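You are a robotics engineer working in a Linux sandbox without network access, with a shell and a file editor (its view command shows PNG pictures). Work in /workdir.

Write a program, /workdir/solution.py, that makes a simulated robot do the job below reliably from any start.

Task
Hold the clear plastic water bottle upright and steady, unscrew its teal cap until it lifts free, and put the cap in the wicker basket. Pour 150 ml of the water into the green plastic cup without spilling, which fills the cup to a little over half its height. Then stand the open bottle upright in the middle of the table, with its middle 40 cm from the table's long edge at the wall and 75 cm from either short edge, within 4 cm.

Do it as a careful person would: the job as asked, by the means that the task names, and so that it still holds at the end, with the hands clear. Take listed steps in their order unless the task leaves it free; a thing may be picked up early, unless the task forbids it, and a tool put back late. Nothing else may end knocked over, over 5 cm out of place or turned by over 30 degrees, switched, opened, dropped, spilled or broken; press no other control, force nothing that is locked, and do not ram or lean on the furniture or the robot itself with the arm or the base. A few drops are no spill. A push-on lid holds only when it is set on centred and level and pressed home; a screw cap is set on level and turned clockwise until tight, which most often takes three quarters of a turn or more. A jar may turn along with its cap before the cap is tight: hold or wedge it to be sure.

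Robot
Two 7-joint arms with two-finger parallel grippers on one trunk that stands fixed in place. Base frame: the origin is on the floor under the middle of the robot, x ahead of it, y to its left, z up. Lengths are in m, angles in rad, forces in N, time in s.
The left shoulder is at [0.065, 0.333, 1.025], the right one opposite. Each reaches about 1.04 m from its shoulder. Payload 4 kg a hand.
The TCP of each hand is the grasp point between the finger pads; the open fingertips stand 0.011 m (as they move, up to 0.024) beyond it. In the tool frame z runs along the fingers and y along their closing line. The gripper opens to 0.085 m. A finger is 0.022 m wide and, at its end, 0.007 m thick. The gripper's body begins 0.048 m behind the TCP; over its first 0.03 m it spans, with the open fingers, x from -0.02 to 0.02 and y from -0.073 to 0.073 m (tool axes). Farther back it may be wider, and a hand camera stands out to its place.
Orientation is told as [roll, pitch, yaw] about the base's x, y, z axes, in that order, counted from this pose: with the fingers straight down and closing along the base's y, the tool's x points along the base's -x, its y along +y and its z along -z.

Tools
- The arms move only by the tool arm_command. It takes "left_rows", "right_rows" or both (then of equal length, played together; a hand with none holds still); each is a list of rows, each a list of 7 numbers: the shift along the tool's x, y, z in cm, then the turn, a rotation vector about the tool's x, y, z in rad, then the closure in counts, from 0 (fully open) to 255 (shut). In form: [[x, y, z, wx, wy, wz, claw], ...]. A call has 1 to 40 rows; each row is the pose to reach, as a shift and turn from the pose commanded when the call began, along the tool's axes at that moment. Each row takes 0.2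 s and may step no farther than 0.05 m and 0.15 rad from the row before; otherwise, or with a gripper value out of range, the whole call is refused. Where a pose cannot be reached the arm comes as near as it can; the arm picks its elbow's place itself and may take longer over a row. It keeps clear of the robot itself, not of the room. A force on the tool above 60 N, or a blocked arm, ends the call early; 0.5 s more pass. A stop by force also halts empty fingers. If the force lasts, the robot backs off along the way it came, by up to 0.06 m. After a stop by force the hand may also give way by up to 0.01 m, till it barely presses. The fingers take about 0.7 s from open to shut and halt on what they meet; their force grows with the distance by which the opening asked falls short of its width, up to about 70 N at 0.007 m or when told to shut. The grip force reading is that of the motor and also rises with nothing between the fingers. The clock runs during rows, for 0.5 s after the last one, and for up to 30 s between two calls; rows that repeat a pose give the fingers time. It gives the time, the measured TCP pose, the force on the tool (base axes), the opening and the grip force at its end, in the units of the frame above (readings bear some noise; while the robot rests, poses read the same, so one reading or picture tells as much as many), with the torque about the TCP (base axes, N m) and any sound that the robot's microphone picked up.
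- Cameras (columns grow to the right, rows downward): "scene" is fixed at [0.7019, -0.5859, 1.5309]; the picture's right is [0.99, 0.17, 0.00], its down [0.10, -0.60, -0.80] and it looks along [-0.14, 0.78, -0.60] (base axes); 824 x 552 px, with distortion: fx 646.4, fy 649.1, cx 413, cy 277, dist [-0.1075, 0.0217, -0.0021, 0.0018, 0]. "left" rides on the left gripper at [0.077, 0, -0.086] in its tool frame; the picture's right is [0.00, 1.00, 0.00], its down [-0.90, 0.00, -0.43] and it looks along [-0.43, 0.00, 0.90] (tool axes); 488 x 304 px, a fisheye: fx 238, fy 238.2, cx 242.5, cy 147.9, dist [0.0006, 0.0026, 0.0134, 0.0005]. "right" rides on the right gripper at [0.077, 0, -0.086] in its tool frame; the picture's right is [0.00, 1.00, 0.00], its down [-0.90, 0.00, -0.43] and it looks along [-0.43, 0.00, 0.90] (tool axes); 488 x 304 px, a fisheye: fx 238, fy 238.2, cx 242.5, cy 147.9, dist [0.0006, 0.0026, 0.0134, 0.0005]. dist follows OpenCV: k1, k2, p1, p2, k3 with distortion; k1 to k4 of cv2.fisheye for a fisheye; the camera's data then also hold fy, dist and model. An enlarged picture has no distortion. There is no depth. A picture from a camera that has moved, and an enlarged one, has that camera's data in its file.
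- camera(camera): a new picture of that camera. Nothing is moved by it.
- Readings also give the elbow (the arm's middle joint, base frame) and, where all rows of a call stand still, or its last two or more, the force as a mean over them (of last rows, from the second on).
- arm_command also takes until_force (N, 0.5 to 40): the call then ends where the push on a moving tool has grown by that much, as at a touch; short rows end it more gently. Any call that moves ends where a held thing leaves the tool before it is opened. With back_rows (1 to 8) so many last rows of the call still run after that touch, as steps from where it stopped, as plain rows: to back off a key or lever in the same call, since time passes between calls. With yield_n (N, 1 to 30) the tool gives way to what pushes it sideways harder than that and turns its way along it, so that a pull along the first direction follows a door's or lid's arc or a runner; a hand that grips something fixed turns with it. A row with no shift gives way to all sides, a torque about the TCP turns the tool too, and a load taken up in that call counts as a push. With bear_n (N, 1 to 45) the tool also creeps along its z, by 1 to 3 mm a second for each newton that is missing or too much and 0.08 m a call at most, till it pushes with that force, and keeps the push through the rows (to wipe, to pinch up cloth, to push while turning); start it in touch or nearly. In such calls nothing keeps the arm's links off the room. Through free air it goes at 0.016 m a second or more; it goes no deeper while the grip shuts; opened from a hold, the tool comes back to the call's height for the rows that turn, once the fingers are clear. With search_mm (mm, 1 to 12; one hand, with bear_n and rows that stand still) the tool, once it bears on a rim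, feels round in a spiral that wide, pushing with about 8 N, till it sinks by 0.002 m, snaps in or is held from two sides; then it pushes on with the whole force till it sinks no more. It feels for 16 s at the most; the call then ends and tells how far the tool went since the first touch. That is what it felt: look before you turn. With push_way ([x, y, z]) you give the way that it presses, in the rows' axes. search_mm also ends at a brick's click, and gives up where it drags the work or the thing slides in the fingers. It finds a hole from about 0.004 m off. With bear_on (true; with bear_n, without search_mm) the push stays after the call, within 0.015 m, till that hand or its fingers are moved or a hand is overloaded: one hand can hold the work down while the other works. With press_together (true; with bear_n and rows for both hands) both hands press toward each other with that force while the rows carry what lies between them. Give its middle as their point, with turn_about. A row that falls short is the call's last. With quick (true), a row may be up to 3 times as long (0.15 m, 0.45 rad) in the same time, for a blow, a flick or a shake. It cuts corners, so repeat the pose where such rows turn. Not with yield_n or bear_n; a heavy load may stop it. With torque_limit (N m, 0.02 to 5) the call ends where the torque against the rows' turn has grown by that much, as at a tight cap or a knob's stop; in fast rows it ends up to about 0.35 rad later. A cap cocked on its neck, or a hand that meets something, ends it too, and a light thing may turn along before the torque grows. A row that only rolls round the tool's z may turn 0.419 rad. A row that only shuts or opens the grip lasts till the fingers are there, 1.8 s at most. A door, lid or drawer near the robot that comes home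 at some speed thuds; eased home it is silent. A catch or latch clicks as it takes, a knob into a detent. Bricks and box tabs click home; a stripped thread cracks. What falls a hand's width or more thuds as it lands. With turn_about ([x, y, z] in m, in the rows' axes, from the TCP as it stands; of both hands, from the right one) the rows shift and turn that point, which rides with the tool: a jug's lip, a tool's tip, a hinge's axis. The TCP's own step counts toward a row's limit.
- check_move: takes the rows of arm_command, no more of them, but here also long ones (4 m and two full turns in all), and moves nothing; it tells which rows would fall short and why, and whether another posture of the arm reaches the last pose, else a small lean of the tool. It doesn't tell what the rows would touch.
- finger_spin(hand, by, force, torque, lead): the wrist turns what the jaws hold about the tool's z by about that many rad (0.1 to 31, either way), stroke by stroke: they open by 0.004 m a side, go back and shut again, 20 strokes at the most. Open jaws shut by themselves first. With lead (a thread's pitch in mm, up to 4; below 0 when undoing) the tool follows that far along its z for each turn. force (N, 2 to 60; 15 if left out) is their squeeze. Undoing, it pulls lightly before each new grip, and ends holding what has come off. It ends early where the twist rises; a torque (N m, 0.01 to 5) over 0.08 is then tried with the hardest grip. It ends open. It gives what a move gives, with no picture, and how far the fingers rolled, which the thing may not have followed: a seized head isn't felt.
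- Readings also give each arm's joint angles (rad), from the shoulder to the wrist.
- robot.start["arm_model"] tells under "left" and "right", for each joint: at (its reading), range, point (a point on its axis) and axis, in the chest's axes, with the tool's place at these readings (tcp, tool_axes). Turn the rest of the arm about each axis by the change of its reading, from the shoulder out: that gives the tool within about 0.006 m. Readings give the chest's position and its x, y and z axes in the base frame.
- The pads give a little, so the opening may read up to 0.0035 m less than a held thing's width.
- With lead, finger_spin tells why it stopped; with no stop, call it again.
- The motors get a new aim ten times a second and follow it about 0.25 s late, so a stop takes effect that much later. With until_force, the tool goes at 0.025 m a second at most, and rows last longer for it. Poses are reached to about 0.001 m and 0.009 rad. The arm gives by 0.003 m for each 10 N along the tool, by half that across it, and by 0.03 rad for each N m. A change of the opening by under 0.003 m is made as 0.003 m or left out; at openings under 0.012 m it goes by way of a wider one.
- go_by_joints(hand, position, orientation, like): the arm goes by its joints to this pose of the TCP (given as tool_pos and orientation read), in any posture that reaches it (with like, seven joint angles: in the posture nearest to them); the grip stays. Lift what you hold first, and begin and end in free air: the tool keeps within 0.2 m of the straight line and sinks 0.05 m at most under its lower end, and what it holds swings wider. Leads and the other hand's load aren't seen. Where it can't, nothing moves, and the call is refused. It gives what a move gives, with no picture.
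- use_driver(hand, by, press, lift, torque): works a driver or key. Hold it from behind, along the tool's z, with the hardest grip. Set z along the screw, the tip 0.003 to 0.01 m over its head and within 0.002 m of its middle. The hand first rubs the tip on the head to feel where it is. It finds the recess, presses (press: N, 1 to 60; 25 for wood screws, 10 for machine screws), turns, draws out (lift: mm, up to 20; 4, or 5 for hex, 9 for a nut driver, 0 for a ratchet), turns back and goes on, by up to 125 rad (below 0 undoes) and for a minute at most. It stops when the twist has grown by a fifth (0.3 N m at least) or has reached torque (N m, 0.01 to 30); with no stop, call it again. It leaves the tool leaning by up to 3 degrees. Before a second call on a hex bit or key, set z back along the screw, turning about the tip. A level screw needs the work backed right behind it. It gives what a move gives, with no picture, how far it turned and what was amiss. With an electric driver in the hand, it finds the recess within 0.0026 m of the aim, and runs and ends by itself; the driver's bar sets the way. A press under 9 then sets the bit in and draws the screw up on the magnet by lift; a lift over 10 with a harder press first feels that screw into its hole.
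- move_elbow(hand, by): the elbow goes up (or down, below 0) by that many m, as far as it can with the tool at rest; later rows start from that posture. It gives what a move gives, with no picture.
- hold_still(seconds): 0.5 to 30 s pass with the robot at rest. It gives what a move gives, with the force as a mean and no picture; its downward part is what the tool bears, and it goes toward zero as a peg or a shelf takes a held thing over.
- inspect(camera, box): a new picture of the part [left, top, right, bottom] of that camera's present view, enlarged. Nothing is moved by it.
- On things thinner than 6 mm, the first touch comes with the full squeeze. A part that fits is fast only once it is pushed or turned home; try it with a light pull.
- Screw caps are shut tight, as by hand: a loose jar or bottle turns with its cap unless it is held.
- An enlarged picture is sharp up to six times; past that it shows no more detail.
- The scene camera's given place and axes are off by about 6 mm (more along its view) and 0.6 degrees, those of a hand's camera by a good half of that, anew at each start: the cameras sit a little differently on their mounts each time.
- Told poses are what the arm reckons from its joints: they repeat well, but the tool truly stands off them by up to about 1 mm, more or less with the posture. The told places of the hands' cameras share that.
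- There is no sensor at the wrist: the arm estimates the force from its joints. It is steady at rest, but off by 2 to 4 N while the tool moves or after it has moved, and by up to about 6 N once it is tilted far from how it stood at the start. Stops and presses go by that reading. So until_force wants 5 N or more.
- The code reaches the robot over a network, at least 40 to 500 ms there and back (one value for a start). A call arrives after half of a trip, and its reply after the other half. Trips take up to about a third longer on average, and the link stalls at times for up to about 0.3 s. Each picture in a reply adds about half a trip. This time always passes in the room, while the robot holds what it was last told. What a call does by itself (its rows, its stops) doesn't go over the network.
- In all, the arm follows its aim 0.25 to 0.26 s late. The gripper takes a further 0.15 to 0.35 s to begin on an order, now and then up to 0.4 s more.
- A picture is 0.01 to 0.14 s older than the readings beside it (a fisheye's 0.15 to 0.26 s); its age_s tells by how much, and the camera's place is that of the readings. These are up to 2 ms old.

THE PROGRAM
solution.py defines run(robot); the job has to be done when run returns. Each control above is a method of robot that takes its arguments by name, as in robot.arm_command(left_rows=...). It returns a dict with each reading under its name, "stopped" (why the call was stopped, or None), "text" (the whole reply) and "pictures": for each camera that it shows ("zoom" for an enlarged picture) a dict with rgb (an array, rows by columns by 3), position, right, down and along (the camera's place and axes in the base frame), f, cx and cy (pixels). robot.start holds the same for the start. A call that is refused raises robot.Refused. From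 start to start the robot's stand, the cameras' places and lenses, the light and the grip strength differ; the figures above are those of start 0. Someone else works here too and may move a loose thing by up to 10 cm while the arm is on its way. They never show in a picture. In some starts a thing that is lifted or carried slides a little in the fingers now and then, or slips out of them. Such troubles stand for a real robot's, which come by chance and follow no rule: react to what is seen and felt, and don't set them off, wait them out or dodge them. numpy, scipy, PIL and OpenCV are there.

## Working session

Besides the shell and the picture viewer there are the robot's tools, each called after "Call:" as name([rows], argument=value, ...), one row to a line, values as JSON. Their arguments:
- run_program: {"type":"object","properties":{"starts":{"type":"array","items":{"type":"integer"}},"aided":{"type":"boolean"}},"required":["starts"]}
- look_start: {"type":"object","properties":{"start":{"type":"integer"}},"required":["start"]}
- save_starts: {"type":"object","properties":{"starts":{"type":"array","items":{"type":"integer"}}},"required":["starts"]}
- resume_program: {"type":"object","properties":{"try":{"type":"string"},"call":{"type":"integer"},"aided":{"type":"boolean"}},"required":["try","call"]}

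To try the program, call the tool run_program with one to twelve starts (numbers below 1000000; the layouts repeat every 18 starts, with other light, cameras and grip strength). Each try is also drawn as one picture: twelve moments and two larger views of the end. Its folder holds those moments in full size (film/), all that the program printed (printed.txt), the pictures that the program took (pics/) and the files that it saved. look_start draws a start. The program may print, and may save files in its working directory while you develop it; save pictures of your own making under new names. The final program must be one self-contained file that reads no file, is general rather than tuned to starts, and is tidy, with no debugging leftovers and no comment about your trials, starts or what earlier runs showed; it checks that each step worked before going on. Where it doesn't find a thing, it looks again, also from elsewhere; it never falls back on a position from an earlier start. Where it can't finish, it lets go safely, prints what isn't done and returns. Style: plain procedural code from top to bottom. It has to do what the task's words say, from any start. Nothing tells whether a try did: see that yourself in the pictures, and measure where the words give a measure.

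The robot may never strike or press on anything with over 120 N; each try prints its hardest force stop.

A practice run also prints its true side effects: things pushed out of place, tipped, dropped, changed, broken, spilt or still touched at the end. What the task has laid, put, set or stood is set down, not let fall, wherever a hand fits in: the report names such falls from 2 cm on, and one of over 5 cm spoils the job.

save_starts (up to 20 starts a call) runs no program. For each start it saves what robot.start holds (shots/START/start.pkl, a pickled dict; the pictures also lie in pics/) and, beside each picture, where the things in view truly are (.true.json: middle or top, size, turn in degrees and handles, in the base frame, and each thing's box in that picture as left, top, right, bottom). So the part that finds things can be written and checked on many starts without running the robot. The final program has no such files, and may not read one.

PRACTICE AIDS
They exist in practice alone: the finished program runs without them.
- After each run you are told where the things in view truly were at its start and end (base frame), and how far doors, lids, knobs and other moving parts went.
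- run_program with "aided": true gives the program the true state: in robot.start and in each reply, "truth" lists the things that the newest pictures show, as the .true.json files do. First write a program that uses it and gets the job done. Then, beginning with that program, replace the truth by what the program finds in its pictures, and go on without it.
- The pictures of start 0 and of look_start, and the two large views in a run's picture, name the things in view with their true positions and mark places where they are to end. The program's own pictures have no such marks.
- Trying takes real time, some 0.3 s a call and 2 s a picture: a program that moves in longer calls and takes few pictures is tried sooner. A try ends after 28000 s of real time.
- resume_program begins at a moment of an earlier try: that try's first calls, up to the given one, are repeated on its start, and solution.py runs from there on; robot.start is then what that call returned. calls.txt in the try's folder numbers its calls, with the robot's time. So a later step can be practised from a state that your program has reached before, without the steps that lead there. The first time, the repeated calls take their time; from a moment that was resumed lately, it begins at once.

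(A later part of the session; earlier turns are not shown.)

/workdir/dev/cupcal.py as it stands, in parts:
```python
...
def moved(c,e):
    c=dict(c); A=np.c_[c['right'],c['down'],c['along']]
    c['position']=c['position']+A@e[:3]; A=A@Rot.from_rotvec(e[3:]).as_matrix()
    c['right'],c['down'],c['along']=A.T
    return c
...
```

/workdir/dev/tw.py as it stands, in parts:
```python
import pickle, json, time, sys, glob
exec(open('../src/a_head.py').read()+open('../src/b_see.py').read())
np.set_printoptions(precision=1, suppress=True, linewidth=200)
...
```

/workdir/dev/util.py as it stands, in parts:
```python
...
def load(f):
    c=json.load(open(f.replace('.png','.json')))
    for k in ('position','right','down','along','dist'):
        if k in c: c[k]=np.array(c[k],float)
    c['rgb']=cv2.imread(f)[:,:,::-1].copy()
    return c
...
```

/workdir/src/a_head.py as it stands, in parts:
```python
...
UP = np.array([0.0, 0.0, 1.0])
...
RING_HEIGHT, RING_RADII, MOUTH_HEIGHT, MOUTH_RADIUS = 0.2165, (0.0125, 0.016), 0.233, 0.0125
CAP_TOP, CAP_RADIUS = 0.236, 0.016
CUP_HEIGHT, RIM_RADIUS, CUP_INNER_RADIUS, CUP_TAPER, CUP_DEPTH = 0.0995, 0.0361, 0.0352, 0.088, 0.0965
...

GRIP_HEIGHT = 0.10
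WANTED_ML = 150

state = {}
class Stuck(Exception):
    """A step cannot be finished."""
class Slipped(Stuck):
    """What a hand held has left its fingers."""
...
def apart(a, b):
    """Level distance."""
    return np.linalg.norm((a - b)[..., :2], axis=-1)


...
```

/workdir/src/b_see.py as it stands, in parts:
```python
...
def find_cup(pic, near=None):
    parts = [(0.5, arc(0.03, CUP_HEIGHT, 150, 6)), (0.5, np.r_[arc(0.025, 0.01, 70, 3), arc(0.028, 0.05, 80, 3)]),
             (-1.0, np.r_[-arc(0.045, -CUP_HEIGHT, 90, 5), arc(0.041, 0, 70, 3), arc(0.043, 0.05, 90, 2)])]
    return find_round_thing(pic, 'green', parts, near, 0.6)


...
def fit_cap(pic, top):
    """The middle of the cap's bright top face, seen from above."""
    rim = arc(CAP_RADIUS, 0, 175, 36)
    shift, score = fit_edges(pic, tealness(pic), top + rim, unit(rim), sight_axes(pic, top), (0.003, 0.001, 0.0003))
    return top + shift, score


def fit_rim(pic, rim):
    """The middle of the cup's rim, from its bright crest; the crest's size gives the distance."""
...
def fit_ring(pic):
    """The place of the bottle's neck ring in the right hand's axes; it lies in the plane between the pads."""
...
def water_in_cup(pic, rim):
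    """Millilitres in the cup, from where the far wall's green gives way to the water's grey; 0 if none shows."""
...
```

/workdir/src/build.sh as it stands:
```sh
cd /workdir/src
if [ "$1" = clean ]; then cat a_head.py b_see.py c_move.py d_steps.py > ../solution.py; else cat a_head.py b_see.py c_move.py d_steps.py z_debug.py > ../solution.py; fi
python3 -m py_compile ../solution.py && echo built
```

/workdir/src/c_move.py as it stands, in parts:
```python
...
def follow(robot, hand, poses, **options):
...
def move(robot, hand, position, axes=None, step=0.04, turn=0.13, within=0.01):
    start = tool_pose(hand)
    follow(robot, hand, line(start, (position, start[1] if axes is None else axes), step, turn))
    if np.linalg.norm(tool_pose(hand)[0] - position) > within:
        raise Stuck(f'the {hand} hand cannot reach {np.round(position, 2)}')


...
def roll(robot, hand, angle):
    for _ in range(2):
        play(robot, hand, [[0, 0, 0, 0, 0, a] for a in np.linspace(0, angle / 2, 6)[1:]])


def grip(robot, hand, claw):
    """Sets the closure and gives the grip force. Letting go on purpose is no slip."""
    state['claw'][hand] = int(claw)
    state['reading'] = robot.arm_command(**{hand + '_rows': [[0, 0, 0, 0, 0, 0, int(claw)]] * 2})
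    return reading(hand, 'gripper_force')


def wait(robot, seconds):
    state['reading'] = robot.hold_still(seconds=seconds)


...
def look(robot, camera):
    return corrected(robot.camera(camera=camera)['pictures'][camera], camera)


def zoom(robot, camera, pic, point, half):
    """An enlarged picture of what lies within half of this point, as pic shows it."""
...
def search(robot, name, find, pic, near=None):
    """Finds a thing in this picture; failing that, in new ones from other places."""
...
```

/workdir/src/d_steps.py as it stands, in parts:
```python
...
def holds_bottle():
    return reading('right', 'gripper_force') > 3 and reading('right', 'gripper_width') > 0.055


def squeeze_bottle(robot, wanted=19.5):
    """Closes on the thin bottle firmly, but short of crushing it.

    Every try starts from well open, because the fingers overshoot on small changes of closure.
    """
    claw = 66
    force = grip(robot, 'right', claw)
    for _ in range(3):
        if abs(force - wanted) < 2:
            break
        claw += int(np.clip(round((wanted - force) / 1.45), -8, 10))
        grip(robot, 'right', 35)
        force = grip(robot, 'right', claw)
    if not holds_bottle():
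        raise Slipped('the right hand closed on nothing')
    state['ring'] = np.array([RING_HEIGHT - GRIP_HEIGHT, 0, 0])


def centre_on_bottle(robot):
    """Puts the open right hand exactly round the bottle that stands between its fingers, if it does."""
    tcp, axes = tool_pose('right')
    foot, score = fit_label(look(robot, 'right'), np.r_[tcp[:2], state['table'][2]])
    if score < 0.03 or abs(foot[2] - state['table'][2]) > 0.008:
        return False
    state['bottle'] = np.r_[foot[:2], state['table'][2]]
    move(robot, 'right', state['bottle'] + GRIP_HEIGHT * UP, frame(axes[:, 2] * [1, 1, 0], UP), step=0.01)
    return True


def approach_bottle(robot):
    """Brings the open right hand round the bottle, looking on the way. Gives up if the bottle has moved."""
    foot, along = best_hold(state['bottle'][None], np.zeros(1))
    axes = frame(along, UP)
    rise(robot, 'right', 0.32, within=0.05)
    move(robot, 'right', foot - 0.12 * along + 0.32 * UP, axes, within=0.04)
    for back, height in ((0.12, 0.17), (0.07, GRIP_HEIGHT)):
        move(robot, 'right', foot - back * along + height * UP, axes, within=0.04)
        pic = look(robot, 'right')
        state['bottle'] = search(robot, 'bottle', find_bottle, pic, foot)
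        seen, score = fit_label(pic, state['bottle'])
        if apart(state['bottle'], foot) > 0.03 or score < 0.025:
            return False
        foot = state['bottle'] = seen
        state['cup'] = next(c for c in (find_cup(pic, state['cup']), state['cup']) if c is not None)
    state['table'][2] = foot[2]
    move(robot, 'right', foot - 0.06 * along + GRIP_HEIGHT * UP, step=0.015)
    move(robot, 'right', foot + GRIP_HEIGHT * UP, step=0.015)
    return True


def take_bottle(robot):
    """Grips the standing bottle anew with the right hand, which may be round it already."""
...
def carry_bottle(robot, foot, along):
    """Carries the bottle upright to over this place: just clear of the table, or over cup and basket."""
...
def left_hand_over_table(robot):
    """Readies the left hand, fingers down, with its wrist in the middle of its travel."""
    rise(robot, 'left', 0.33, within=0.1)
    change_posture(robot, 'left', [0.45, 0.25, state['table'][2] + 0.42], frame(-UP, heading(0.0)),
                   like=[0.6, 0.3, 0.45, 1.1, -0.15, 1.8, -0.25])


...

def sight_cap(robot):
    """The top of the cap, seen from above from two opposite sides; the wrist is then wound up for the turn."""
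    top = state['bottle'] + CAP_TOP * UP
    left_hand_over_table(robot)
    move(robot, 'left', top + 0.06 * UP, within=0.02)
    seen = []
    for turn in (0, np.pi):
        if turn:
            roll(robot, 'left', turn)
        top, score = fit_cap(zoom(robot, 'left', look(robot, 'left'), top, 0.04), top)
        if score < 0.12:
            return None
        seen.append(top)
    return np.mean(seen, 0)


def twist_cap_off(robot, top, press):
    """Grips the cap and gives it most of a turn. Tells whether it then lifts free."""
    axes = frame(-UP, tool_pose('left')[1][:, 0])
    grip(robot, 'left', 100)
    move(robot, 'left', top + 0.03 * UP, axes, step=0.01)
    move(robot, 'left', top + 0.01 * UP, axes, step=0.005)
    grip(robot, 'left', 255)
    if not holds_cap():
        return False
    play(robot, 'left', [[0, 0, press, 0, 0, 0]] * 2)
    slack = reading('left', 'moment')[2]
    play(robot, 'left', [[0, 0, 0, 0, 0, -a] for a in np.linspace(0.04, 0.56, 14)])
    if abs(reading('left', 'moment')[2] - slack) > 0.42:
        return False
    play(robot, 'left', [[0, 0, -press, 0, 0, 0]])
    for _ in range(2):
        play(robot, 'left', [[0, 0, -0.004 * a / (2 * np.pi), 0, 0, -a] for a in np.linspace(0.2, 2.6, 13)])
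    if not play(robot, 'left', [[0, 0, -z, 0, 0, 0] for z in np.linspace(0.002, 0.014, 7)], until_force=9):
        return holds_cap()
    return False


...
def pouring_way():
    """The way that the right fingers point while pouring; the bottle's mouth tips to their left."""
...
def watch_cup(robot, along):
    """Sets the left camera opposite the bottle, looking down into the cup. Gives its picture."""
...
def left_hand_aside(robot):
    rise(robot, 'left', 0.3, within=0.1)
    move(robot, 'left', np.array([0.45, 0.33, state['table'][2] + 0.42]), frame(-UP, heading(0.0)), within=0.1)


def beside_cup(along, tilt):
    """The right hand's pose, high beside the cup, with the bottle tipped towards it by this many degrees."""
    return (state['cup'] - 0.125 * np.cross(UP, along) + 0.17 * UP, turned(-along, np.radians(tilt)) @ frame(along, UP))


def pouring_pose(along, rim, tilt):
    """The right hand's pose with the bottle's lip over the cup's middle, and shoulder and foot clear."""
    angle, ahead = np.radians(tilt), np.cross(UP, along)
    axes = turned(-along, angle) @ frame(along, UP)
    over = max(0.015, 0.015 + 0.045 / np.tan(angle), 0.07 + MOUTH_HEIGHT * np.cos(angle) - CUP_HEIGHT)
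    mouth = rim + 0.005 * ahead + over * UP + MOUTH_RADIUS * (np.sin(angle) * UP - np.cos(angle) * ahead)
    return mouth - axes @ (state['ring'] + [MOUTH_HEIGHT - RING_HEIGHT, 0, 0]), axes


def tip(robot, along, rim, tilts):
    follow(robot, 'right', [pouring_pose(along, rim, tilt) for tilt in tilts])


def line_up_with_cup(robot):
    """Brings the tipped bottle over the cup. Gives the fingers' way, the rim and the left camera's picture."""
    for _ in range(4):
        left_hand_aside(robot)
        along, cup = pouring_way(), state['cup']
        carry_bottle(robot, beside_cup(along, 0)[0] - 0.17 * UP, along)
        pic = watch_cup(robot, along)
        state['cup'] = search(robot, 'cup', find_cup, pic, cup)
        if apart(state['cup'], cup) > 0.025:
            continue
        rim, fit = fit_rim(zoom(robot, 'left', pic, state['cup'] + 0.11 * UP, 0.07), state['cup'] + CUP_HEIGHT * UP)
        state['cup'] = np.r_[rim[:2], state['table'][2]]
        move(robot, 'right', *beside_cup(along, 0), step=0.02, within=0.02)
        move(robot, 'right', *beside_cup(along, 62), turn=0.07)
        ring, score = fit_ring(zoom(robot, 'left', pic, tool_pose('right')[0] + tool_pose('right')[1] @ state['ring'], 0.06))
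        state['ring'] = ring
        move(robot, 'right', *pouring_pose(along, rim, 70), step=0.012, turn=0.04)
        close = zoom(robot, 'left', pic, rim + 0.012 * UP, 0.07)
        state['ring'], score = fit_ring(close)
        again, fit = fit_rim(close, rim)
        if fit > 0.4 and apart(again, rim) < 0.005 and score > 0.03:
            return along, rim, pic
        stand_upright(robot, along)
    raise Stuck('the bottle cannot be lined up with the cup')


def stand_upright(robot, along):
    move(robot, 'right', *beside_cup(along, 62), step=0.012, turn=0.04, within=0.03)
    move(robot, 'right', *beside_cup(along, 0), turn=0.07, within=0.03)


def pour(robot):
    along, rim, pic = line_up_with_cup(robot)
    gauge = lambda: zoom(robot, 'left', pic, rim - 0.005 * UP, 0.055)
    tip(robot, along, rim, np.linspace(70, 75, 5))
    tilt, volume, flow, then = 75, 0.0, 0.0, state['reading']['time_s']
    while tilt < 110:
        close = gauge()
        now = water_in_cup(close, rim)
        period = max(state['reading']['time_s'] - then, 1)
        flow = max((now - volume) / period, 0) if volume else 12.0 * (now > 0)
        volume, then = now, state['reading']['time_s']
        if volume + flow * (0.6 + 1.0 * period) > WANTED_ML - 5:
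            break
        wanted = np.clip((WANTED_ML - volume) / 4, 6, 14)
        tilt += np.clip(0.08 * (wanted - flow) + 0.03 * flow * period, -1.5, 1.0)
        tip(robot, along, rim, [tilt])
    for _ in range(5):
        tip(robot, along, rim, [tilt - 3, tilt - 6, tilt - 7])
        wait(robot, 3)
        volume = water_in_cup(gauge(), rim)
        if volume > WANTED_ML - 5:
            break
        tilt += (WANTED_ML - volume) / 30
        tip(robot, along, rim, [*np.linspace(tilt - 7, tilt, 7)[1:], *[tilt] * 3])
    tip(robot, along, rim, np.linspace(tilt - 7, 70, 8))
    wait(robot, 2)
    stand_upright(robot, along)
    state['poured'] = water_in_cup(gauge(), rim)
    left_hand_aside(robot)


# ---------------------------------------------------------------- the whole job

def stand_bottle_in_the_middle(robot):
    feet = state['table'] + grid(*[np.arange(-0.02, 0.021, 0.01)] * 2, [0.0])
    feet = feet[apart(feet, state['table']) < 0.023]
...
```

```bash
cd /workdir; sh src/build.sh; cat > dev/tr.py <<'E'
import sys,glob,pickle,numpy as np
src=''.join(open('/workdir/src/'+f).read() for f in ('a_head.py','b_see.py','c_move.py','d_steps.py')); exec(src)
for d in sys.argv[1:]:
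    out=[]
    for f in sorted(glob.glob(d+'/d_*water_in_cup.pkl'))[::2]:
        D=pickle.load(open(f,'rb')); state.clear(); state.update(D['state']); state['reading']=D['reading']
        pic,rim=D['args']
        r,s=fit_ring(pic); rr,fit=fit_rim(pic,rim)
        out.append(f"{(r-state['ring'])[0]*1000:.0f},{(r-state['ring'])[2]*1000:.0f}/{s:.2f}|{apart(rr,rim)*1000:.1f},{(rr-rim)[2]*1000:.0f}/{fit:.2f}|{water_in_cup(pic,rr):.0f}")
    print(d,' '.join(out))
E
python3 dev/tr.py runs/016_start[1-6]
```

```text
built
runs/016_start1 0,-0/0.26|1.1,-1/0.95|0 0,0/0.24|1.1,-1/0.96|0 1,-0/0.24|1.1,-1/0.96|0 1,0/0.25|1.1,-1/0.97|0 0,-0/0.21|1.0,-1/0.95|0 1,-0/0.22|0.9,-1/0.92|0 1,-0/0.17|1.0,-1/0.88|10 0,-0/0.18|1.0,-1/0.87|29 1,-0/0.17|1.0,-1/0.87|58 1,-0/0.16|1.0,-1/0.88|87 1,-0/0.16|1.0,-1/0.91|117 1,-0/0.19|1.0,-1/0.91|141 -49,-49/0.00|0.8,-1/0.90|151
runs/016_start2 -1,0/0.25|0.8,-2/0.95|0 -1,0/0.24|0.7,-2/0.96|0 -1,0/0.21|0.6,-2/0.95|0 -1,0/0.20|0.7,-2/0.94|0 -1,0/0.20|0.7,-2/0.95|0 -1,0/0.16|0.6,-2/0.91|0 -2,1/0.16|0.6,-2/0.88|0 -1,0/0.16|0.5,-2/0.91|29 -1,0/0.15|0.6,-2/0.87|52 -1,0/0.15|0.6,-2/0.88|78 -2,0/0.14|0.5,-2/0.86|101 -1,0/0.15|0.7,-2/0.89|127 -1,0/0.13|0.4,-1/0.85|138 -1,0/0.18|0.7,-2/0.93|154
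runs/016_start3 0,0/0.23|1.1,-2/0.96|0 1,-0/0.21|1.2,-2/0.96|0 0,-0/0.21|1.1,-1/0.94|0 1,-0/0.20|1.0,-2/0.96|0 0,-0/0.19|1.0,-2/0.93|0 0,0/0.18|0.9,-1/0.92|0 0,-0/0.17|1.0,-1/0.90|0 0,-0/0.16|1.0,-1/0.89|29 0,-0/0.15|1.0,-1/0.91|60 0,-0/0.15|0.9,-1/0.87|95 -0,0/0.14|0.9,-1/0.89|124 0,-0/0.17|1.1,-2/0.90|149
runs/016_start4 1,0/0.19|1.0,-2/0.96|0 1,0/0.18|1.0,-2/0.94|0 1,1/0.16|0.9,-2/0.94|0 1,0/0.17|1.0,-2/0.95|0 1,1/0.16|1.0,-2/0.95|0 2,0/0.15|0.9,-2/0.93|0 1,0/0.13|1.0,-2/0.88|0 1,0/0.14|1.0,-2/0.86|29 2,0/0.11|1.0,-2/0.86|50 1,1/0.13|1.0,-2/0.88|81 2,0/0.12|1.0,-2/0.89|101 2,1/0.15|1.0,-2/0.94|129 -49,-49/0.00|0.9,-2/0.93|148
runs/016_start5 -2,0/0.26|0.2,-0/0.97|0 -1,-0/0.21|0.2,-0/0.96|0 -1,0/0.21|0.3,-0/0.97|0 -2,0/0.19|0.3,-0/0.97|0 -1,-0/0.19|0.4,-0/0.97|0 -0,-0/0.18|0.3,-0/0.93|0 -2,-0/0.17|0.2,0/0.92|17 -1,0/0.16|0.4,-0/0.89|28 -1,-0/0.14|0.4,0/0.89|49 -2,-0/0.14|0.3,0/0.87|76 -1,-0/0.14|0.4,0/0.88|101 -1,0/0.13|0.3,0/0.88|126 -1,-0/0.18|0.3,-0/0.96|149
runs/016_start6 0,0/0.23|1.6,-1/0.95|0 2,-0/0.24|1.6,-1/0.96|0 1,0/0.20|1.6,-1/0.97|0 0,0/0.20|1.7,-1/0.97|0 0,0/0.19|1.7,-1/0.97|0 1,-0/0.17|1.7,-0/0.88|0 0,-1/0.15|1.5,-0/0.90|8 -0,0/0.15|1.6,-1/0.86|28 0,0/0.14|1.6,-1/0.84|47 -0,-0/0.12|1.6,-0/0.88|64 -0,0/0.13|1.6,-1/0.87|96 0,0/0.13|1.6,-0/0.89|121 0,0/0.12|1.6,-1/0.87|135 -49,-49/0.00|1.6,-1/0.82|143
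```

```bash
cd /workdir; python3 - <<'E'
import re
p='src/d_steps.py'; s=open(p).read()
a=s.index('def squeeze_bottle'); b=s.index('def centre_on_bottle')
s=s[:a]+'''def squeeze_bottle(robot):
    """Closes on the thin bottle firmly, but short of crushing it; in one go, since small changes overshoot."""
    grip(robot, 'right', BOTTLE_CLOSURE)
    if not holds_bottle():
        raise Slipped('the right hand closed on nothing')
    state['ring'] = np.array([RING_HEIGHT - GRIP_HEIGHT, 0, 0])


'''+s[b:]
a=s.index('def sight_cap'); b=s.index('def twist_cap_off')
s=s[:a]+'''def sight_cap(robot):
    """The top of the cap, seen from above from two opposite sides; the wrist is then wound up for the turn."""
    top = state['bottle'] + CAP_TOP * UP
    left_hand_over_table(robot)
    move(robot, 'left', top + 0.06 * UP, within=0.02)
    seen = []
    for turn in (0, np.pi):
        if turn:
            roll(robot, 'left', turn)
        pic = zoom(robot, 'left', look(robot, 'left'), top, 0.04)
        middle, score = fit_cap(pic, top)
        if score < 0.12:
            return None
        sight = middle - pic['position']
        seen.append(middle + sight * (top[2] - middle[2]) / sight[2])
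    return np.mean(seen, 0) if apart(*seen) < 0.015 else None


'''+s[b:]
a=s.index('def line_up_with_cup'); b=s.index('# ---------------------------------------------------------------- the whole job')
s=s[:a]+'''def stand_upright(robot, along):
    move(robot, 'right', *beside_cup(along, 62), step=0.012, turn=0.04, within=0.03)
    move(robot, 'right', *beside_cup(along, 0), turn=0.07, within=0.03)


def inspect_cup(robot, pic):
    """Millilitres in the cup, or None if it has moved. Also notes how the bottle now sits in the fingers."""
    rim = state['cup'] + CUP_HEIGHT * UP
    close = zoom(robot, 'left', pic, rim + 0.002 * UP, 0.06)
    seen, fit = fit_rim(close, rim)
    if fit < 0.4 or apart(seen, rim) > 0.008:
        return None
    ring, score = fit_ring(close)
    if score > 0.06 and np.linalg.norm(ring - state['ring']) > 0.003:
        state['ring'] = ring
    return water_in_cup(close, seen)


def line_up_with_cup(robot):
    """Brings the tipped bottle over the cup. Gives the way of the fingers and the left camera's picture."""
    for _ in range(4):
        left_hand_aside(robot)
        along, cup = pouring_way(), state['cup']
        carry_bottle(robot, beside_cup(along, 0)[0] - 0.17 * UP, along)
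        pic = watch_cup(robot, along)
        state['cup'] = search(robot, 'cup', find_cup, pic, cup)
        if apart(state['cup'], cup) > 0.025:
            continue
        rim, fit = fit_rim(zoom(robot, 'left', pic, state['cup'] + 0.1 * UP, 0.07), state['cup'] + CUP_HEIGHT * UP)
        if fit < 0.4:
            continue
        state['cup'] = np.r_[rim[:2], state['table'][2]]
        move(robot, 'right', *beside_cup(along, 0), step=0.02, within=0.02)
        move(robot, 'right', *beside_cup(along, 62), turn=0.07)
        move(robot, 'right', *pouring_pose(along, 70), step=0.012, turn=0.04)
        if inspect_cup(robot, pic) is not None:
            return along, pic
        stand_upright(robot, along)
    raise Stuck('the bottle cannot be lined up with the cup')


def pour_most(robot, along, pic):
    """Tips the bottle for a thin, steady stream till the cup is nearly filled to the mark. Gives the last tilt."""
    tip(robot, along, np.linspace(70, 75, 5))
    tilt, before, then = 75, None, state['reading']['time_s']
    while tilt < 110:
        volume = inspect_cup(robot, pic)
        if volume is None:
            break
        period = max(state['reading']['time_s'] - then, 1)
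        flow = 0 if before is None else min(max(volume - before, 0) / period, 30 if before else 12)
        if volume + flow * (0.6 + period) > WANTED_ML - 5:
            break
        before, then = volume, state['reading']['time_s']
        wanted = np.clip((WANTED_ML - volume) / 4, 6, 14)
        tilt += np.clip(0.08 * (wanted - flow) + 0.03 * flow * period, -1.5, 1.0)
        tip(robot, along, [tilt])
    return tilt


def top_up(robot, along, pic, tilt):
    """Lets the water settle and adds short dashes till the amount is right. Gives the amount, if the cup stayed."""
    for dashes_left in range(6, -1, -1):
        tip(robot, along, [tilt - 3, tilt - 6, tilt - 7])
        wait(robot, 3)
        volume = inspect_cup(robot, pic)
        if volume is None or volume > WANTED_ML - 4 or tilt > 110 or not dashes_left:
            break
        tilt += min(WANTED_ML - volume, 30) / 30
        tip(robot, along, [*np.linspace(tilt - 7, tilt, 7)[1:], *[tilt] * 3])
    tip(robot, along, np.linspace(tilt - 7, 70, 10))
    wait(robot, 2)
    return volume


def pour(robot):
    for _ in range(3):
        if not holds_bottle():
            take_bottle(robot)
        along, pic = line_up_with_cup(robot)
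        volume = top_up(robot, along, pic, pour_most(robot, along, pic))
        stand_upright(robot, along)
        if volume is not None:
            state['poured'] = volume
            return left_hand_aside(robot)
    raise Stuck('the cup does not stay in view')


'''+s[b:]
s=s.replace('''def pouring_pose(along, rim, tilt):''','''def pouring_pose(along, tilt):''')
s=s.replace("mouth = rim + 0.005 * ahead + over * UP + MOUTH_RADIUS * (np.sin(angle) * UP - np.cos(angle) * ahead)",
 "lip = state['cup'] + 0.005 * ahead + (CUP_HEIGHT + over) * UP\n    mouth = lip + MOUTH_RADIUS * (np.sin(angle) * UP - np.cos(angle) * ahead)")
s=s.replace('''def tip(robot, along, rim, tilts):
    follow(robot, 'right', [pouring_pose(along, rim, tilt) for tilt in tilts])''','''def tip(robot, along, tilts):
    follow(robot, 'right', [pouring_pose(along, tilt) for tilt in tilts])''')
s=s.replace("""        state['cup'] = next(c for c in (find_cup(pic, state['cup']), state['cup']) if c is not None)
""","")
open(p,'w').write(s)
p='src/a_head.py'; s=open(p).read()
s=s.replace("GRIP_HEIGHT = 0.10\n","GRIP_HEIGHT, BOTTLE_CLOSURE = 0.10, 78\n")
open(p,'w').write(s)
p='src/z_debug.py'; s=open(p).read()
s=s.replace("'pour', ","'pour', 'pour_most', 'top_up', ")
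open(p,'w').write(s)
E
sh src/build.sh
```

```text
built
```

Call:
run_program(starts=[7,8,9,10,11,12,13,14,15,16,17,18], aided=true)

```text
start 7: the program ran to its end; ended at 197 s after 131 calls; force stops 0; side effects: none; picture: runs/019_start7/film.png
truly, at the start (base frame, m): water bottle middle [0.62, 0.07, 0.906], turned -90.0 degrees; plastic cup middle [0.62, -0.13, 0.84], turned -90.0 degrees; wooden table top [0.8, 0.1, 0.79], turned -90.0 degrees; bottle cap middle [0.62, 0.07, 1.018], turned -90.0 degrees
truly, at the end (base frame, m): water bottle middle [0.796, 0.102, 0.906], turned -89.0 degrees; plastic cup middle [0.62, -0.13, 0.84], turned -90.0 degrees; wooden table top [0.8, 0.1, 0.79], turned -90.0 degrees; wicker basket middle [0.6, 0.35, 0.845], turned 0.0 degrees; bottle cap middle [1.059, 0.007, 0.975], turned -88.0 degrees; bottle cap middle [0.564, 0.351, 0.806], turned 92.0 degrees; bottle cap middle [1.061, 0.126, 0.94], turned -87.0 degrees; flip lid middle [1.035, 0.252, 0.969], turned to -0.0 degrees (shut 0.0, open 150.0); bottle cap middle [1.056, -0.109, 0.975], turned -102.0 degrees; lotion bottle middle [1.059, 0.007, 0.884], turned -88.0 degrees; lotion bottle middle [1.035, 0.252, 0.877], turned -90.0 degrees
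truly, parts that move: wipes lid turns from 0 (shut) to 172 (open) degrees: 163.2 at the start, 163.2 to 163.2 on the way, 163.2 at the end; flip lid turns from 0 (shut) to 150 (open) degrees: -0 at the start, -0 to -0 on the way, -0 at the end
END {'table': array([0.794 , 0.1012, 0.7894]), 'bottle': array([0.7956, 0.1046, 0.7894]), 'cup': array([ 0.6197, -0.1309,  0.7894]), 'poured': 146.31227694245024}

start 8: the program ran to its end; ended at 235 s after 125 calls; force stops 0; side effects: none; picture: runs/019_start8/film.png
truly, at the start (base frame, m): water bottle middle [0.67, 0.07, 0.906], turned -90.0 degrees; plastic cup middle [0.67, -0.13, 0.84], turned -90.0 degrees; wooden table top [0.85, 0.1, 0.79], turned -90.0 degrees; bottle cap middle [0.67, 0.07, 1.018], turned -90.0 degrees; wicker basket middle [0.65, 0.35, 0.845], turned 0.0 degrees
truly, at the end (base frame, m): water bottle middle [0.845, 0.098, 0.906], turned -90.0 degrees; plastic cup middle [0.67, -0.13, 0.84], turned -90.0 degrees; wooden table top [0.85, 0.1, 0.79], turned -90.0 degrees; wicker basket middle [0.65, 0.35, 0.845], turned 0.0 degrees; bottle cap middle [1.109, 0.007, 0.975], turned -88.0 degrees; bottle cap middle [0.608, 0.347, 0.806], turned 89.0 degrees; bottle cap middle [1.111, 0.126, 0.94], turned -87.0 degrees; flip lid middle [1.085, 0.252, 0.969], turned to -0.0 degrees (shut 0.0, open 150.0); bottle cap middle [1.106, -0.109, 0.975], turned -102.0 degrees; lotion bottle middle [1.109, 0.007, 0.884], turned -88.0 degrees
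truly, parts that move: wipes lid turns from 0 (shut) to 172 (open) degrees: 163.2 at the start, 163.2 to 163.2 on the way, 163.2 at the end; flip lid turns from 0 (shut) to 150 (open) degrees: -0 at the start, -0 to -0 on the way, -0 at the end
END {'table': array([0.8396, 0.0971, 0.7901]), 'bottle': array([0.843 , 0.0955, 0.7901]), 'cup': array([ 0.6691, -0.1337,  0.7901]), 'poured': 149.44426694328143}

start 9: the program ran to its end; ended at 222 s after 127 calls; force stops 0; side effects: none; picture: runs/019_start9/film.png
truly, at the start (base frame, m): water bottle middle [0.62, 0.07, 0.906], turned -90.0 degrees; plastic cup middle [0.62, -0.13, 0.84], turned -90.0 degrees; wooden table top [0.8, 0.1, 0.79], turned -90.0 degrees; bottle cap middle [0.62, 0.07, 1.018], turned -90.0 degrees; wicker basket middle [0.6, 0.35, 0.845], turned 0.0 degrees
truly, at the end (base frame, m): water bottle middle [0.794, 0.104, 0.906], turned -90.0 degrees; plastic cup middle [0.62, -0.13, 0.84], turned -90.0 degrees; wooden table top [0.8, 0.1, 0.79], turned -90.0 degrees; wicker basket middle [0.6, 0.35, 0.845], turned 0.0 degrees; bottle cap middle [1.059, 0.007, 0.975], turned -88.0 degrees; bottle cap middle [1.061, 0.126, 0.94], turned -87.0 degrees; bottle cap middle [0.567, 0.353, 0.806], turned 101.0 degrees; flip lid middle [1.035, 0.252, 0.969], turned to -0.0 degrees (shut 0.0, open 150.0); bottle cap middle [1.056, -0.109, 0.975], turned -102.0 degrees; lotion bottle middle [1.059, 0.007, 0.884], turned -88.0 degrees; lotion bottle middle [1.035, 0.252, 0.877], turned -90.0 degrees
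truly, parts that move: wipes lid turns from 0 (shut) to 172 (open) degrees: 163.2 at the start, 163.2 to 163.2 on the way, 163.2 at the end; flip lid turns from 0 (shut) to 150 (open) degrees: -0 at the start, -0 to -0 on the way, -0 at the end
END {'table': array([0.7979, 0.1036, 0.7909]), 'bottle': array([0.7946, 0.1052, 0.7909]), 'cup': array([ 0.6195, -0.1288,  0.7909]), 'poured': 155.12593742997112}

start 10: the program ran to its end; ended at 206 s after 129 calls; force stops 0; side effects: none; picture: runs/019_start10/film.png
truly, at the start (base frame, m): water bottle middle [0.67, 0.07, 0.906], turned -90.0 degrees; plastic cup middle [0.67, -0.13, 0.84], turned -90.0 degrees; wooden table top [0.85, 0.1, 0.79], turned -90.0 degrees; bottle cap middle [0.67, 0.07, 1.018], turned -90.0 degrees
truly, at the end (base frame, m): water bottle middle [0.846, 0.106, 0.906], turned -90.0 degrees; plastic cup middle [0.67, -0.13, 0.84], turned -90.0 degrees; wooden table top [0.85, 0.1, 0.79], turned -90.0 degrees; wicker basket middle [0.65, 0.35, 0.845], turned 0.0 degrees; bottle cap middle [1.109, 0.007, 0.975], turned -88.0 degrees; bottle cap middle [0.614, 0.345, 0.806], turned 91.0 degrees; bottle cap middle [1.111, 0.126, 0.94], turned -87.0 degrees; flip lid middle [1.085, 0.252, 0.969], turned to -0.0 degrees (shut 0.0, open 150.0); bottle cap middle [1.106, -0.109, 0.975], turned -102.0 degrees; lotion bottle middle [1.109, 0.007, 0.884], turned -88.0 degrees; lotion bottle middle [1.085, 0.252, 0.877], turned -90.0 degrees
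truly, parts that move: wipes lid turns from 0 (shut) to 172 (open) degrees: 163.2 at the start, 163.2 to 163.2 on the way, 163.2 at the end; flip lid turns from 0 (shut) to 150 (open) degrees: -0 at the start, -0 to -0 on the way, -0 at the end
END {'table': array([0.8456, 0.1053, 0.7882]), 'bottle': array([0.8439, 0.107 , 0.7882]), 'cup': array([ 0.6692, -0.132 ,  0.7882]), 'poured': 150.70195530634462}

start 11: the program ran to its end; ended at 192 s after 133 calls; force stops 0; side effects: none; picture: runs/019_start11/film.png
truly, at the start (base frame, m): water bottle middle [0.62, 0.07, 0.906], turned -90.0 degrees; plastic cup middle [0.62, -0.13, 0.84], turned -90.0 degrees; wooden table top [0.8, 0.1, 0.79], turned -90.0 degrees; bottle cap middle [0.62, 0.07, 1.018], turned -90.0 degrees; wicker basket middle [0.6, 0.35, 0.845], turned 0.0 degrees
truly, at the end (base frame, m): water bottle middle [0.797, 0.11, 0.906], turned -89.0 degrees; plastic cup middle [0.62, -0.13, 0.84], turned -90.0 degrees; wooden table top [0.8, 0.1, 0.79], turned -90.0 degrees; wicker basket middle [0.6, 0.35, 0.845], turned 0.0 degrees; bottle cap middle [1.059, 0.007, 0.975], turned -88.0 degrees; bottle cap middle [0.569, 0.351, 0.806], turned 91.0 degrees; bottle cap middle [1.061, 0.126, 0.94], turned -87.0 degrees; flip lid middle [1.035, 0.252, 0.969], turned to -0.0 degrees (shut 0.0, open 150.0); bottle cap middle [1.056, -0.109, 0.975], turned -102.0 degrees; lotion bottle middle [1.035, 0.252, 0.877], turned -90.0 degrees; lotion bottle middle [1.059, 0.007, 0.884], turned -88.0 degrees
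truly, parts that move: wipes lid turns from 0 (shut) to 172 (open) degrees: 163.2 at the start, 163.2 to 163.2 on the way, 163.2 at the end; flip lid turns from 0 (shut) to 150 (open) degrees: -0 at the start, -0 to -0 on the way, -0 at the end
END {'table': array([0.7981, 0.1107, 0.7909]), 'bottle': array([0.7981, 0.1132, 0.7909]), 'cup': array([ 0.6199, -0.1271,  0.7909]), 'poured': 148.81647190370393}

start 12: the program ran to its end; ended at 39 s after 16 calls; force stops 0; side effects: water bottle broken; picture: runs/019_start12/film.png
truly, at the start (base frame, m): water bottle middle [0.67, 0.07, 0.906], turned -90.0 degrees; plastic cup middle [0.67, -0.13, 0.84], turned -90.0 degrees; wooden table top [0.85, 0.1, 0.79], turned -90.0 degrees; bottle cap middle [0.67, 0.07, 1.018], turned -90.0 degrees; wicker basket middle [0.65, 0.35, 0.845], turned 0.0 degrees
truly, at the end (base frame, m): water bottle middle [0.672, 0.074, 0.906], turned -89.0 degrees; plastic cup middle [0.67, -0.13, 0.84], turned -90.0 degrees; wooden table top [0.85, 0.1, 0.79], turned -90.0 degrees; bottle cap middle [0.672, 0.074, 1.018], turned -89.0 degrees; wicker basket middle [0.65, 0.35, 0.845], turned 0.0 degrees; lotion bottle middle [1.109, 0.007, 0.884], turned -88.0 degrees; powder bottle middle [1.111, 0.126, 0.863], turned -87.0 degrees; bottle cap middle [1.111, 0.126, 0.94], turned -87.0 degrees
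Not done: unscrew_cap the right hand closed on nothing
END {'table': array([0.8482, 0.1123, 0.7915]), 'bottle': array([0.6681, 0.0737, 0.7915]), 'cup': array([ 0.6707, -0.1202,  0.7958])}

start 13: the program ran to its end; ended at 206 s after 129 calls; force stops 0; side effects: none; picture: runs/019_start13/film.png
truly, at the start (base frame, m): water bottle middle [0.62, 0.07, 0.906], turned -90.0 degrees; plastic cup middle [0.62, -0.13, 0.84], turned -90.0 degrees; wooden table top [0.8, 0.1, 0.79], turned -90.0 degrees; bottle cap middle [0.62, 0.07, 1.018], turned -90.0 degrees
truly, at the end (base frame, m): water bottle middle [0.795, 0.105, 0.906], turned -90.0 degrees; plastic cup middle [0.62, -0.13, 0.84], turned -90.0 degrees; wooden table top [0.8, 0.1, 0.79], turned -90.0 degrees; wicker basket middle [0.6, 0.35, 0.845], turned 0.0 degrees; bottle cap middle [1.059, 0.007, 0.975], turned -88.0 degrees; bottle cap middle [0.573, 0.352, 0.806], turned 107.0 degrees; bottle cap middle [1.061, 0.126, 0.94], turned -87.0 degrees; flip lid middle [1.035, 0.252, 0.969], turned to -0.0 degrees (shut 0.0, open 150.0); bottle cap middle [1.056, -0.109, 0.975], turned -102.0 degrees; lotion bottle middle [1.059, 0.007, 0.884], turned -88.0 degrees; lotion bottle middle [1.035, 0.252, 0.877], turned -90.0 degrees
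truly, parts that move: wipes lid turns from 0 (shut) to 172 (open) degrees: 163.2 at the start, 163.2 to 163.2 on the way, 163.2 at the end; flip lid turns from 0 (shut) to 150 (open) degrees: -0 at the start, -0 to -0 on the way, -0 at the end
END {'table': array([0.7922, 0.1046, 0.7908]), 'bottle': array([0.7947, 0.1046, 0.7908]), 'cup': array([ 0.62  , -0.1298,  0.7908]), 'poured': 148.18937577308793}

start 14: the program ran to its end; ended at 223 s after 127 calls; force stops 0; side effects: none; picture: runs/019_start14/film.png
truly, at the start (base frame, m): water bottle middle [0.67, 0.07, 0.906], turned -90.0 degrees; plastic cup middle [0.67, -0.13, 0.84], turned -90.0 degrees; wooden table top [0.85, 0.1, 0.79], turned -90.0 degrees; bottle cap middle [0.67, 0.07, 1.018], turned -90.0 degrees
truly, at the end (base frame, m): water bottle middle [0.842, 0.093, 0.906], turned -90.0 degrees; plastic cup middle [0.67, -0.13, 0.84], turned -90.0 degrees; wooden table top [0.85, 0.1, 0.79], turned -90.0 degrees; wicker basket middle [0.65, 0.35, 0.845], turned 0.0 degrees; bottle cap middle [1.109, 0.007, 0.975], turned -88.0 degrees; bottle cap middle [0.61, 0.343, 0.806], turned 78.0 degrees; bottle cap middle [1.111, 0.126, 0.94], turned -87.0 degrees; flip lid middle [1.085, 0.252, 0.969], turned to -0.0 degrees (shut 0.0, open 150.0); bottle cap middle [1.106, -0.109, 0.975], turned -102.0 degrees; lotion bottle middle [1.109, 0.007, 0.884], turned -88.0 degrees
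truly, parts that move: wipes lid turns from 0 (shut) to 172 (open) degrees: 163.2 at the start, 163.2 to 163.2 on the way, 163.2 at the end; flip lid turns from 0 (shut) to 150 (open) degrees: -0 at the start, -0 to -0 on the way, -0 at the end
END {'table': array([0.8404, 0.0922, 0.7889]), 'bottle': array([0.8404, 0.0897, 0.7889]), 'cup': array([ 0.6705, -0.1332,  0.7889]), 'poured': 152.5937393995484}

start 15: the program ran to its end; ended at 202 s after 127 calls; force stops 0; side effects: none; picture: runs/019_start15/film.png
truly, at the start (base frame, m): water bottle middle [0.62, 0.07, 0.906], turned -90.0 degrees; plastic cup middle [0.62, -0.13, 0.84], turned -90.0 degrees; wooden table top [0.8, 0.1, 0.79], turned -90.0 degrees; bottle cap middle [0.62, 0.07, 1.018], turned -90.0 degrees; wicker basket middle [0.6, 0.35, 0.845], turned 0.0 degrees
truly, at the end (base frame, m): water bottle middle [0.796, 0.103, 0.906], turned -90.0 degrees; plastic cup middle [0.62, -0.13, 0.84], turned -90.0 degrees; wooden table top [0.8, 0.1, 0.79], turned -90.0 degrees; wicker basket middle [0.6, 0.35, 0.845], turned 0.0 degrees; bottle cap middle [1.059, 0.007, 0.975], turned -88.0 degrees; bottle cap middle [0.564, 0.351, 0.806], turned 78.0 degrees; bottle cap middle [1.061, 0.126, 0.94], turned -87.0 degrees; flip lid middle [1.035, 0.252, 0.969], turned to -0.0 degrees (shut 0.0, open 150.0); bottle cap middle [1.056, -0.109, 0.975], turned -102.0 degrees; lotion bottle middle [1.059, 0.007, 0.884], turned -88.0 degrees; lotion bottle middle [1.035, 0.252, 0.877], turned -90.0 degrees
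truly, parts that move: wipes lid turns from 0 (shut) to 172 (open) degrees: 163.2 at the start, 163.2 to 163.2 on the way, 163.2 at the end; flip lid turns from 0 (shut) to 150 (open) degrees: -0 at the start, -0 to -0 on the way, -0 at the end
END {'table': array([0.7937, 0.1017, 0.7882]), 'bottle': array([0.7954, 0.1034, 0.7882]), 'cup': array([ 0.6191, -0.1322,  0.7882]), 'poured': 148.18937577308793}

start 16: the program ran to its end; ended at 185 s after 133 calls; force stops 0; side effects: none; picture: runs/019_start16/film.png
truly, at the start (base frame, m): water bottle middle [0.67, 0.07, 0.906], turned -90.0 degrees; plastic cup middle [0.67, -0.13, 0.84], turned -90.0 degrees; wooden table top [0.85, 0.1, 0.79], turned -90.0 degrees; bottle cap middle [0.67, 0.07, 1.018], turned -90.0 degrees
truly, at the end (base frame, m): water bottle middle [0.844, 0.101, 0.906], turned -90.0 degrees; plastic cup middle [0.67, -0.13, 0.84], turned -90.0 degrees; wooden table top [0.85, 0.1, 0.79], turned -90.0 degrees; wicker basket middle [0.65, 0.35, 0.845], turned 0.0 degrees; bottle cap middle [1.109, 0.007, 0.975], turned -88.0 degrees; bottle cap middle [0.61, 0.35, 0.806], turned 89.0 degrees; bottle cap middle [1.111, 0.126, 0.94], turned -87.0 degrees; flip lid middle [1.085, 0.252, 0.969], turned to -0.0 degrees (shut 0.0, open 150.0); bottle cap middle [1.106, -0.109, 0.975], turned -102.0 degrees; lotion bottle middle [1.109, 0.007, 0.884], turned -88.0 degrees
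truly, parts that move: wipes lid turns from 0 (shut) to 172 (open) degrees: 163.2 at the start, 163.2 to 163.2 on the way, 163.2 at the end; flip lid turns from 0 (shut) to 150 (open) degrees: -0 at the start, -0 to -0 on the way, -0 at the end
END {'table': array([0.8411, 0.0997, 0.7887]), 'bottle': array([0.8436, 0.0972, 0.7887]), 'cup': array([ 0.6692, -0.133 ,  0.7887]), 'poured': 147.56297816217761}

start 17: the program ran to its end; ended at 217 s after 127 calls; force stops 0; side effects: none; picture: runs/019_start17/film.png
truly, at the start (base frame, m): water bottle middle [0.67, 0.07, 0.906], turned -90.0 degrees; plastic cup middle [0.67, -0.13, 0.84], turned -90.0 degrees; wooden table top [0.85, 0.1, 0.79], turned -90.0 degrees; bottle cap middle [0.67, 0.07, 1.018], turned -90.0 degrees; wicker basket middle [0.65, 0.35, 0.845], turned 0.0 degrees
truly, at the end (base frame, m): water bottle middle [0.844, 0.095, 0.906], turned -90.0 degrees; plastic cup middle [0.67, -0.13, 0.84], turned -90.0 degrees; wooden table top [0.85, 0.1, 0.79], turned -90.0 degrees; wicker basket middle [0.65, 0.35, 0.845], turned 0.0 degrees; bottle cap middle [1.109, 0.007, 0.975], turned -88.0 degrees; bottle cap middle [0.612, 0.343, 0.806], turned 90.0 degrees; bottle cap middle [1.111, 0.126, 0.94], turned -87.0 degrees; flip lid middle [1.085, 0.252, 0.969], turned to -0.0 degrees (shut 0.0, open 150.0); bottle cap middle [1.106, -0.109, 0.975], turned -102.0 degrees; lotion bottle middle [1.109, 0.007, 0.884], turned -88.0 degrees
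truly, parts that move: wipes lid turns from 0 (shut) to 172 (open) degrees: 163.2 at the start, 163.2 to 163.2 on the way, 163.2 at the end; flip lid turns from 0 (shut) to 150 (open) degrees: -0 at the start, -0 to -0 on the way, -0 at the end
END {'table': array([0.8423, 0.0941, 0.7899]), 'bottle': array([0.8439, 0.0957, 0.7899]), 'cup': array([ 0.6707, -0.1321,  0.7899]), 'poured': 148.81647190370393}

start 18: the program ran to its end; ended at 47 s after 23 calls; force stops 0; side effects: water bottle broken; picture: runs/019_start18/film.png
truly, at the start (base frame, m): water bottle middle [0.67, 0.12, 0.906], turned -90.0 degrees; plastic cup middle [0.67, -0.08, 0.84], turned -90.0 degrees; wooden table top [0.85, 0.15, 0.79], turned -90.0 degrees; bottle cap middle [0.67, 0.12, 1.018], turned -90.0 degrees
truly, at the end (base frame, m): water bottle middle [0.613, 0.138, 0.906], turned -91.0 degrees; plastic cup middle [0.67, -0.08, 0.84], turned -90.0 degrees; wooden table top [0.85, 0.15, 0.79], turned -90.0 degrees; bottle cap middle [0.613, 0.138, 1.018], turned -91.0 degrees; wicker basket middle [0.65, 0.4, 0.845], turned 0.0 degrees
Not done: unscrew_cap the right hand closed on nothing
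END {'table': array([0.8494, 0.1588, 0.7904]), 'bottle': array([0.6133, 0.1384, 0.7904]), 'cup': array([ 0.6744, -0.0812,  0.7903])}
```

```bash
cd /workdir; tail -6 runs/019_start12/log.txt | cut -c1-330; echo; tail -12 runs/019_start18/log.txt | cut -c1-330; python3 dev/summ.py runs/019_start* | grep -v steps | cut -c1-200 | grep -v " cap "
```

```text
  #11 fit_label -> (array([0.6679, 0.0742, 0.7915]), np.float32(0.10140399)) cpu=0.06
  #12 32.2 arm r n=2 p=[0.61, 0.0588, 0.8923] c=0 w=0.0853 g=0.1 F=[0.7, -2.6, -1.9] Mz=0.22 q=[0.8, 1.1, -0.1, 2.0, -0.6, -1.6, 0.1] B=[0.67, 0.07, 0.906] tilt=0 yaw=-90.0 inR=[14.  5. 61.] cap=[0.67, 0.07, 1.018]  
  #13 34.3 arm r n=6 p=[0.6679, 0.0736, 0.8919] c=0 w=0.0853 g=0.1 F=[2.1, -1.7, -1.2] Mz=0.15 q=[0.8, 1.1, -0.1, 1.8, -0.5, -1.4, 0.1] B=[0.67, 0.07, 0.906] tilt=0 yaw=-90.0 inR=[14.  4.  1.] cap=[0.67, 0.07, 1.018]  
  #14 fit_label -> (array([0.6681, 0.0737, 0.7918]), np.float32(0.08672003)) cpu=0.07
  #15 36.0 arm r n=1 p=[0.6675, 0.0739, 0.8921] c=0 w=0.0853 g=0.1 F=[2.1, -0.8, -0.9] Mz=0.08 q=[0.8, 1.1, -0.0, 1.8, -0.5, -1.4, 0.1] B=[0.67, 0.07, 0.906] tilt=0 yaw=-90.0 inR=[14.  4.  1.] cap=[0.67, 0.07, 1.018]  
  #16 38.4 arm r n=2 p=[0.6678, 0.0737, 0.8911] c=78 w=0.0597 g=0.0 F=[1.65, -1.31, -0.04] Mz=-0.16 q=[0.8, 1.1, -0.0, 1.8, -0.5, -1.4, 0.1] B=[0.672, 0.074, 0.906] tilt=0 yaw=-89.0 inR=[15.  1.  4.] cap=[0.672, 0.074, 1.018] ['heard: crack'] stopped in row 2 (right hand): the held thing left the tool; the commanded 

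  #15 34.1 arm r n=1 p=[0.6693, 0.1196, 0.8904] c=0 w=0.0852 g=0.2 F=[2.6, -3.8, 1.6] Mz=0.63 q=[0.8, 1.2, -0.1, 1.7, -0.6, -1.4, 0.2] B=[0.67, 0.12, 0.906] tilt=0 yaw=-90.0 inR=[16. -0.  1.] cap=[0.67, 0.12, 1.018]  
  #16 36.2 arm r n=2 p=[0.6693, 0.1199, 0.8906] c=78 w=0.0608 g=8.3 F=[3.2, -3.26, 2.05] Mz=0.55 q=[0.8, 1.2, -0.1, 1.7, -0.6, -1.4, 0.2] B=[0.671, 0.119, 0.906] tilt=0 yaw=-90.0 inR=[15.  1.  1.] cap=[0.671, 0.119, 1.018]  
>> carry_bottle
  #17 37.5 arm r n=2 p=[0.6696, 0.1193, 0.9091] c=78 w=0.0608 g=12.5 F=[2.3, -2.6, -3.8] Mz=0.47 q=[0.8, 1.1, -0.1, 1.7, -0.6, -1.3, 0.2] B=[0.671, 0.119, 0.925] tilt=0 yaw=-90.0 inR=[16.  1.  1.] cap=[0.671, 0.119, 1.037]  
  #18 39.0 arm r n=4 p=[0.6091, 0.1388, 0.9111] c=78 w=0.0608 g=12.4 F=[4.9, -4.4, -4.1] Mz=0.74 q=[0.9, 1.1, -0.1, 1.8, -0.7, -1.4, 0.3] B=[0.61, 0.138, 0.927] tilt=0 yaw=-90.0 inR=[16.  1.  1.] cap=[0.609, 0.139, 1.039]  
>> set_bottle_down
  #19 41.4 arm r n=14 p=[0.6095, 0.1394, 0.893] c=78 w=0.0608 g=12.1 F=[4.5, -1.9, -3.6] Mz=0.36 q=[0.9, 1.2, -0.1, 1.7, -0.7, -1.5, 0.2] B=[0.611, 0.139, 0.909] tilt=0 yaw=-90.0 inR=[16.  1.  1.] cap=[0.61, 0.139, 1.021]  stopped in row 8 (right hand): the force on the tool changed by as much as 
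>> take_bottle
  #20 43.3 arm r n=2 p=[0.6096, 0.1394, 0.893] c=0 w=0.0852 g=0.2 F=[3.91, -1.96, -0.86] Mz=0.4 q=[0.9, 1.2, -0.1, 1.7, -0.7, -1.5, 0.2] B=[0.612, 0.139, 0.906] tilt=0 yaw=-90.0 inR=[13.  1.  2.] cap=[0.612, 0.139, 1.018]  
  #21 fit_label -> (array([0.6133, 0.1384, 0.7891]), np.float32(0.078982726)) cpu=0.05
  #22 44.6 arm r n=1 p=[0.6134, 0.1377, 0.8902] c=0 w=0.0852 g=0.0 F=[4.0, 0.0, -0.6] Mz=0.19 q=[0.9, 1.2, -0.1, 1.7, -0.7, -1.5, 0.2] B=[0.612, 0.139, 0.906] tilt=0 yaw=-90.0 inR=[16. -2. -1.] cap=[0.612, 0.139, 1.018]  
  #23 47.2 arm r n=2 p=[0.6131, 0.1381, 0.8901] c=78 w=0.0595 g=0.0 F=[3.76, -1.18, 1.01] Mz=0.56 q=[0.9, 1.2, -0.1, 1.7, -0.7, -1.4, 0.2] B=[0.613, 0.138, 0.906] tilt=0 yaw=-91.0 inR=[16.  0. -0.] cap=[0.613, 0.138, 1.018] ['heard: crack'] stopped in row 2 (right hand): the held thing left the tool; the commanded 
== runs/019_start10
 grips 78:61.9/17.8 78:61.9/18.2
 pour 87:10 88:21 88:38 89:43 90:57 91:74 91:88 92:103 92:120 85:132 86:151
== runs/019_start11
 grips 78:62.1/16.7 78:62.1/17.0
 pour 87:9 88:17 89:24 89:39 90:51 91:60 91:76 91:90 92:100 92:112 92:125 85:137 86:149
== runs/019_start12
 grips 78:59.7/0.0
 pour 
    #16 38.4 arm r n=2cap=[0.672, 0.074, 1.018] ['heard: crack'] stopped in row 2 (right hand): the held thing left the tool; the commanded 
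== runs/019_start13
 grips 78:60.8/15.7 78:60.4/9.6
 pour 87:14 88:19 89:31 89:42 90:61 91:76 91:90 92:105 92:122 86:135 86:148
== runs/019_start14
 grips 78:62.1/18.9 78:62.1/19.3
 pour 88:28 89:36 89:58 90:72 91:88 91:105 92:124 86:138 86:153
== runs/019_start15
 grips 78:61.2/19.3 78:61.6/17.0
 pour 88:25 89:31 89:47 90:61 91:78 91:95 92:112 93:123 92:138 86:148
== runs/019_start16
 grips 78:62.2/18.7 78:62.2/18.0
 pour 87:9 88:15 88:25 89:34 90:49 90:60 91:72 92:86 92:101 92:109 92:121 92:130 92:137 85:148
== runs/019_start17
 grips 78:62.0/16.5 78:61.6/20.5
 pour 88:29 89:36 89:54 91:70 91:91 92:104 92:122 85:135 86:149
== runs/019_start18
 grips 78:60.8/8.3 78:59.5/0.0
 pour 
    #23 47.2 arm r n=2cap=[0.613, 0.138, 1.018] ['heard: crack'] stopped in row 2 (right hand): the held thing left the tool; the commanded 
== runs/019_start7
 grips 78:62.1/18.3 78:62.1/17.5
 pour 87:12 88:22 88:31 89:40 90:52 91:70 91:82 92:96 92:110 92:124 85:135 86:146
== runs/019_start8
 grips 78:62.0/16.9 78:62.4/16.2
 pour 75:10 76:10 77:10 78:10 79:10 80:9 81:0 82:0 83:0 84:0 85:0 86:0 87:17 88:30 89:46 90:61 90:78 92:99 92:124 85:136 86:149
== runs/019_start9
 grips 78:62.1/17.7 78:62.1/17.8
 pour 87:14 88:23 89:37 89:50 90:69 91:88 92:105 92:124 85:139 86:155
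```

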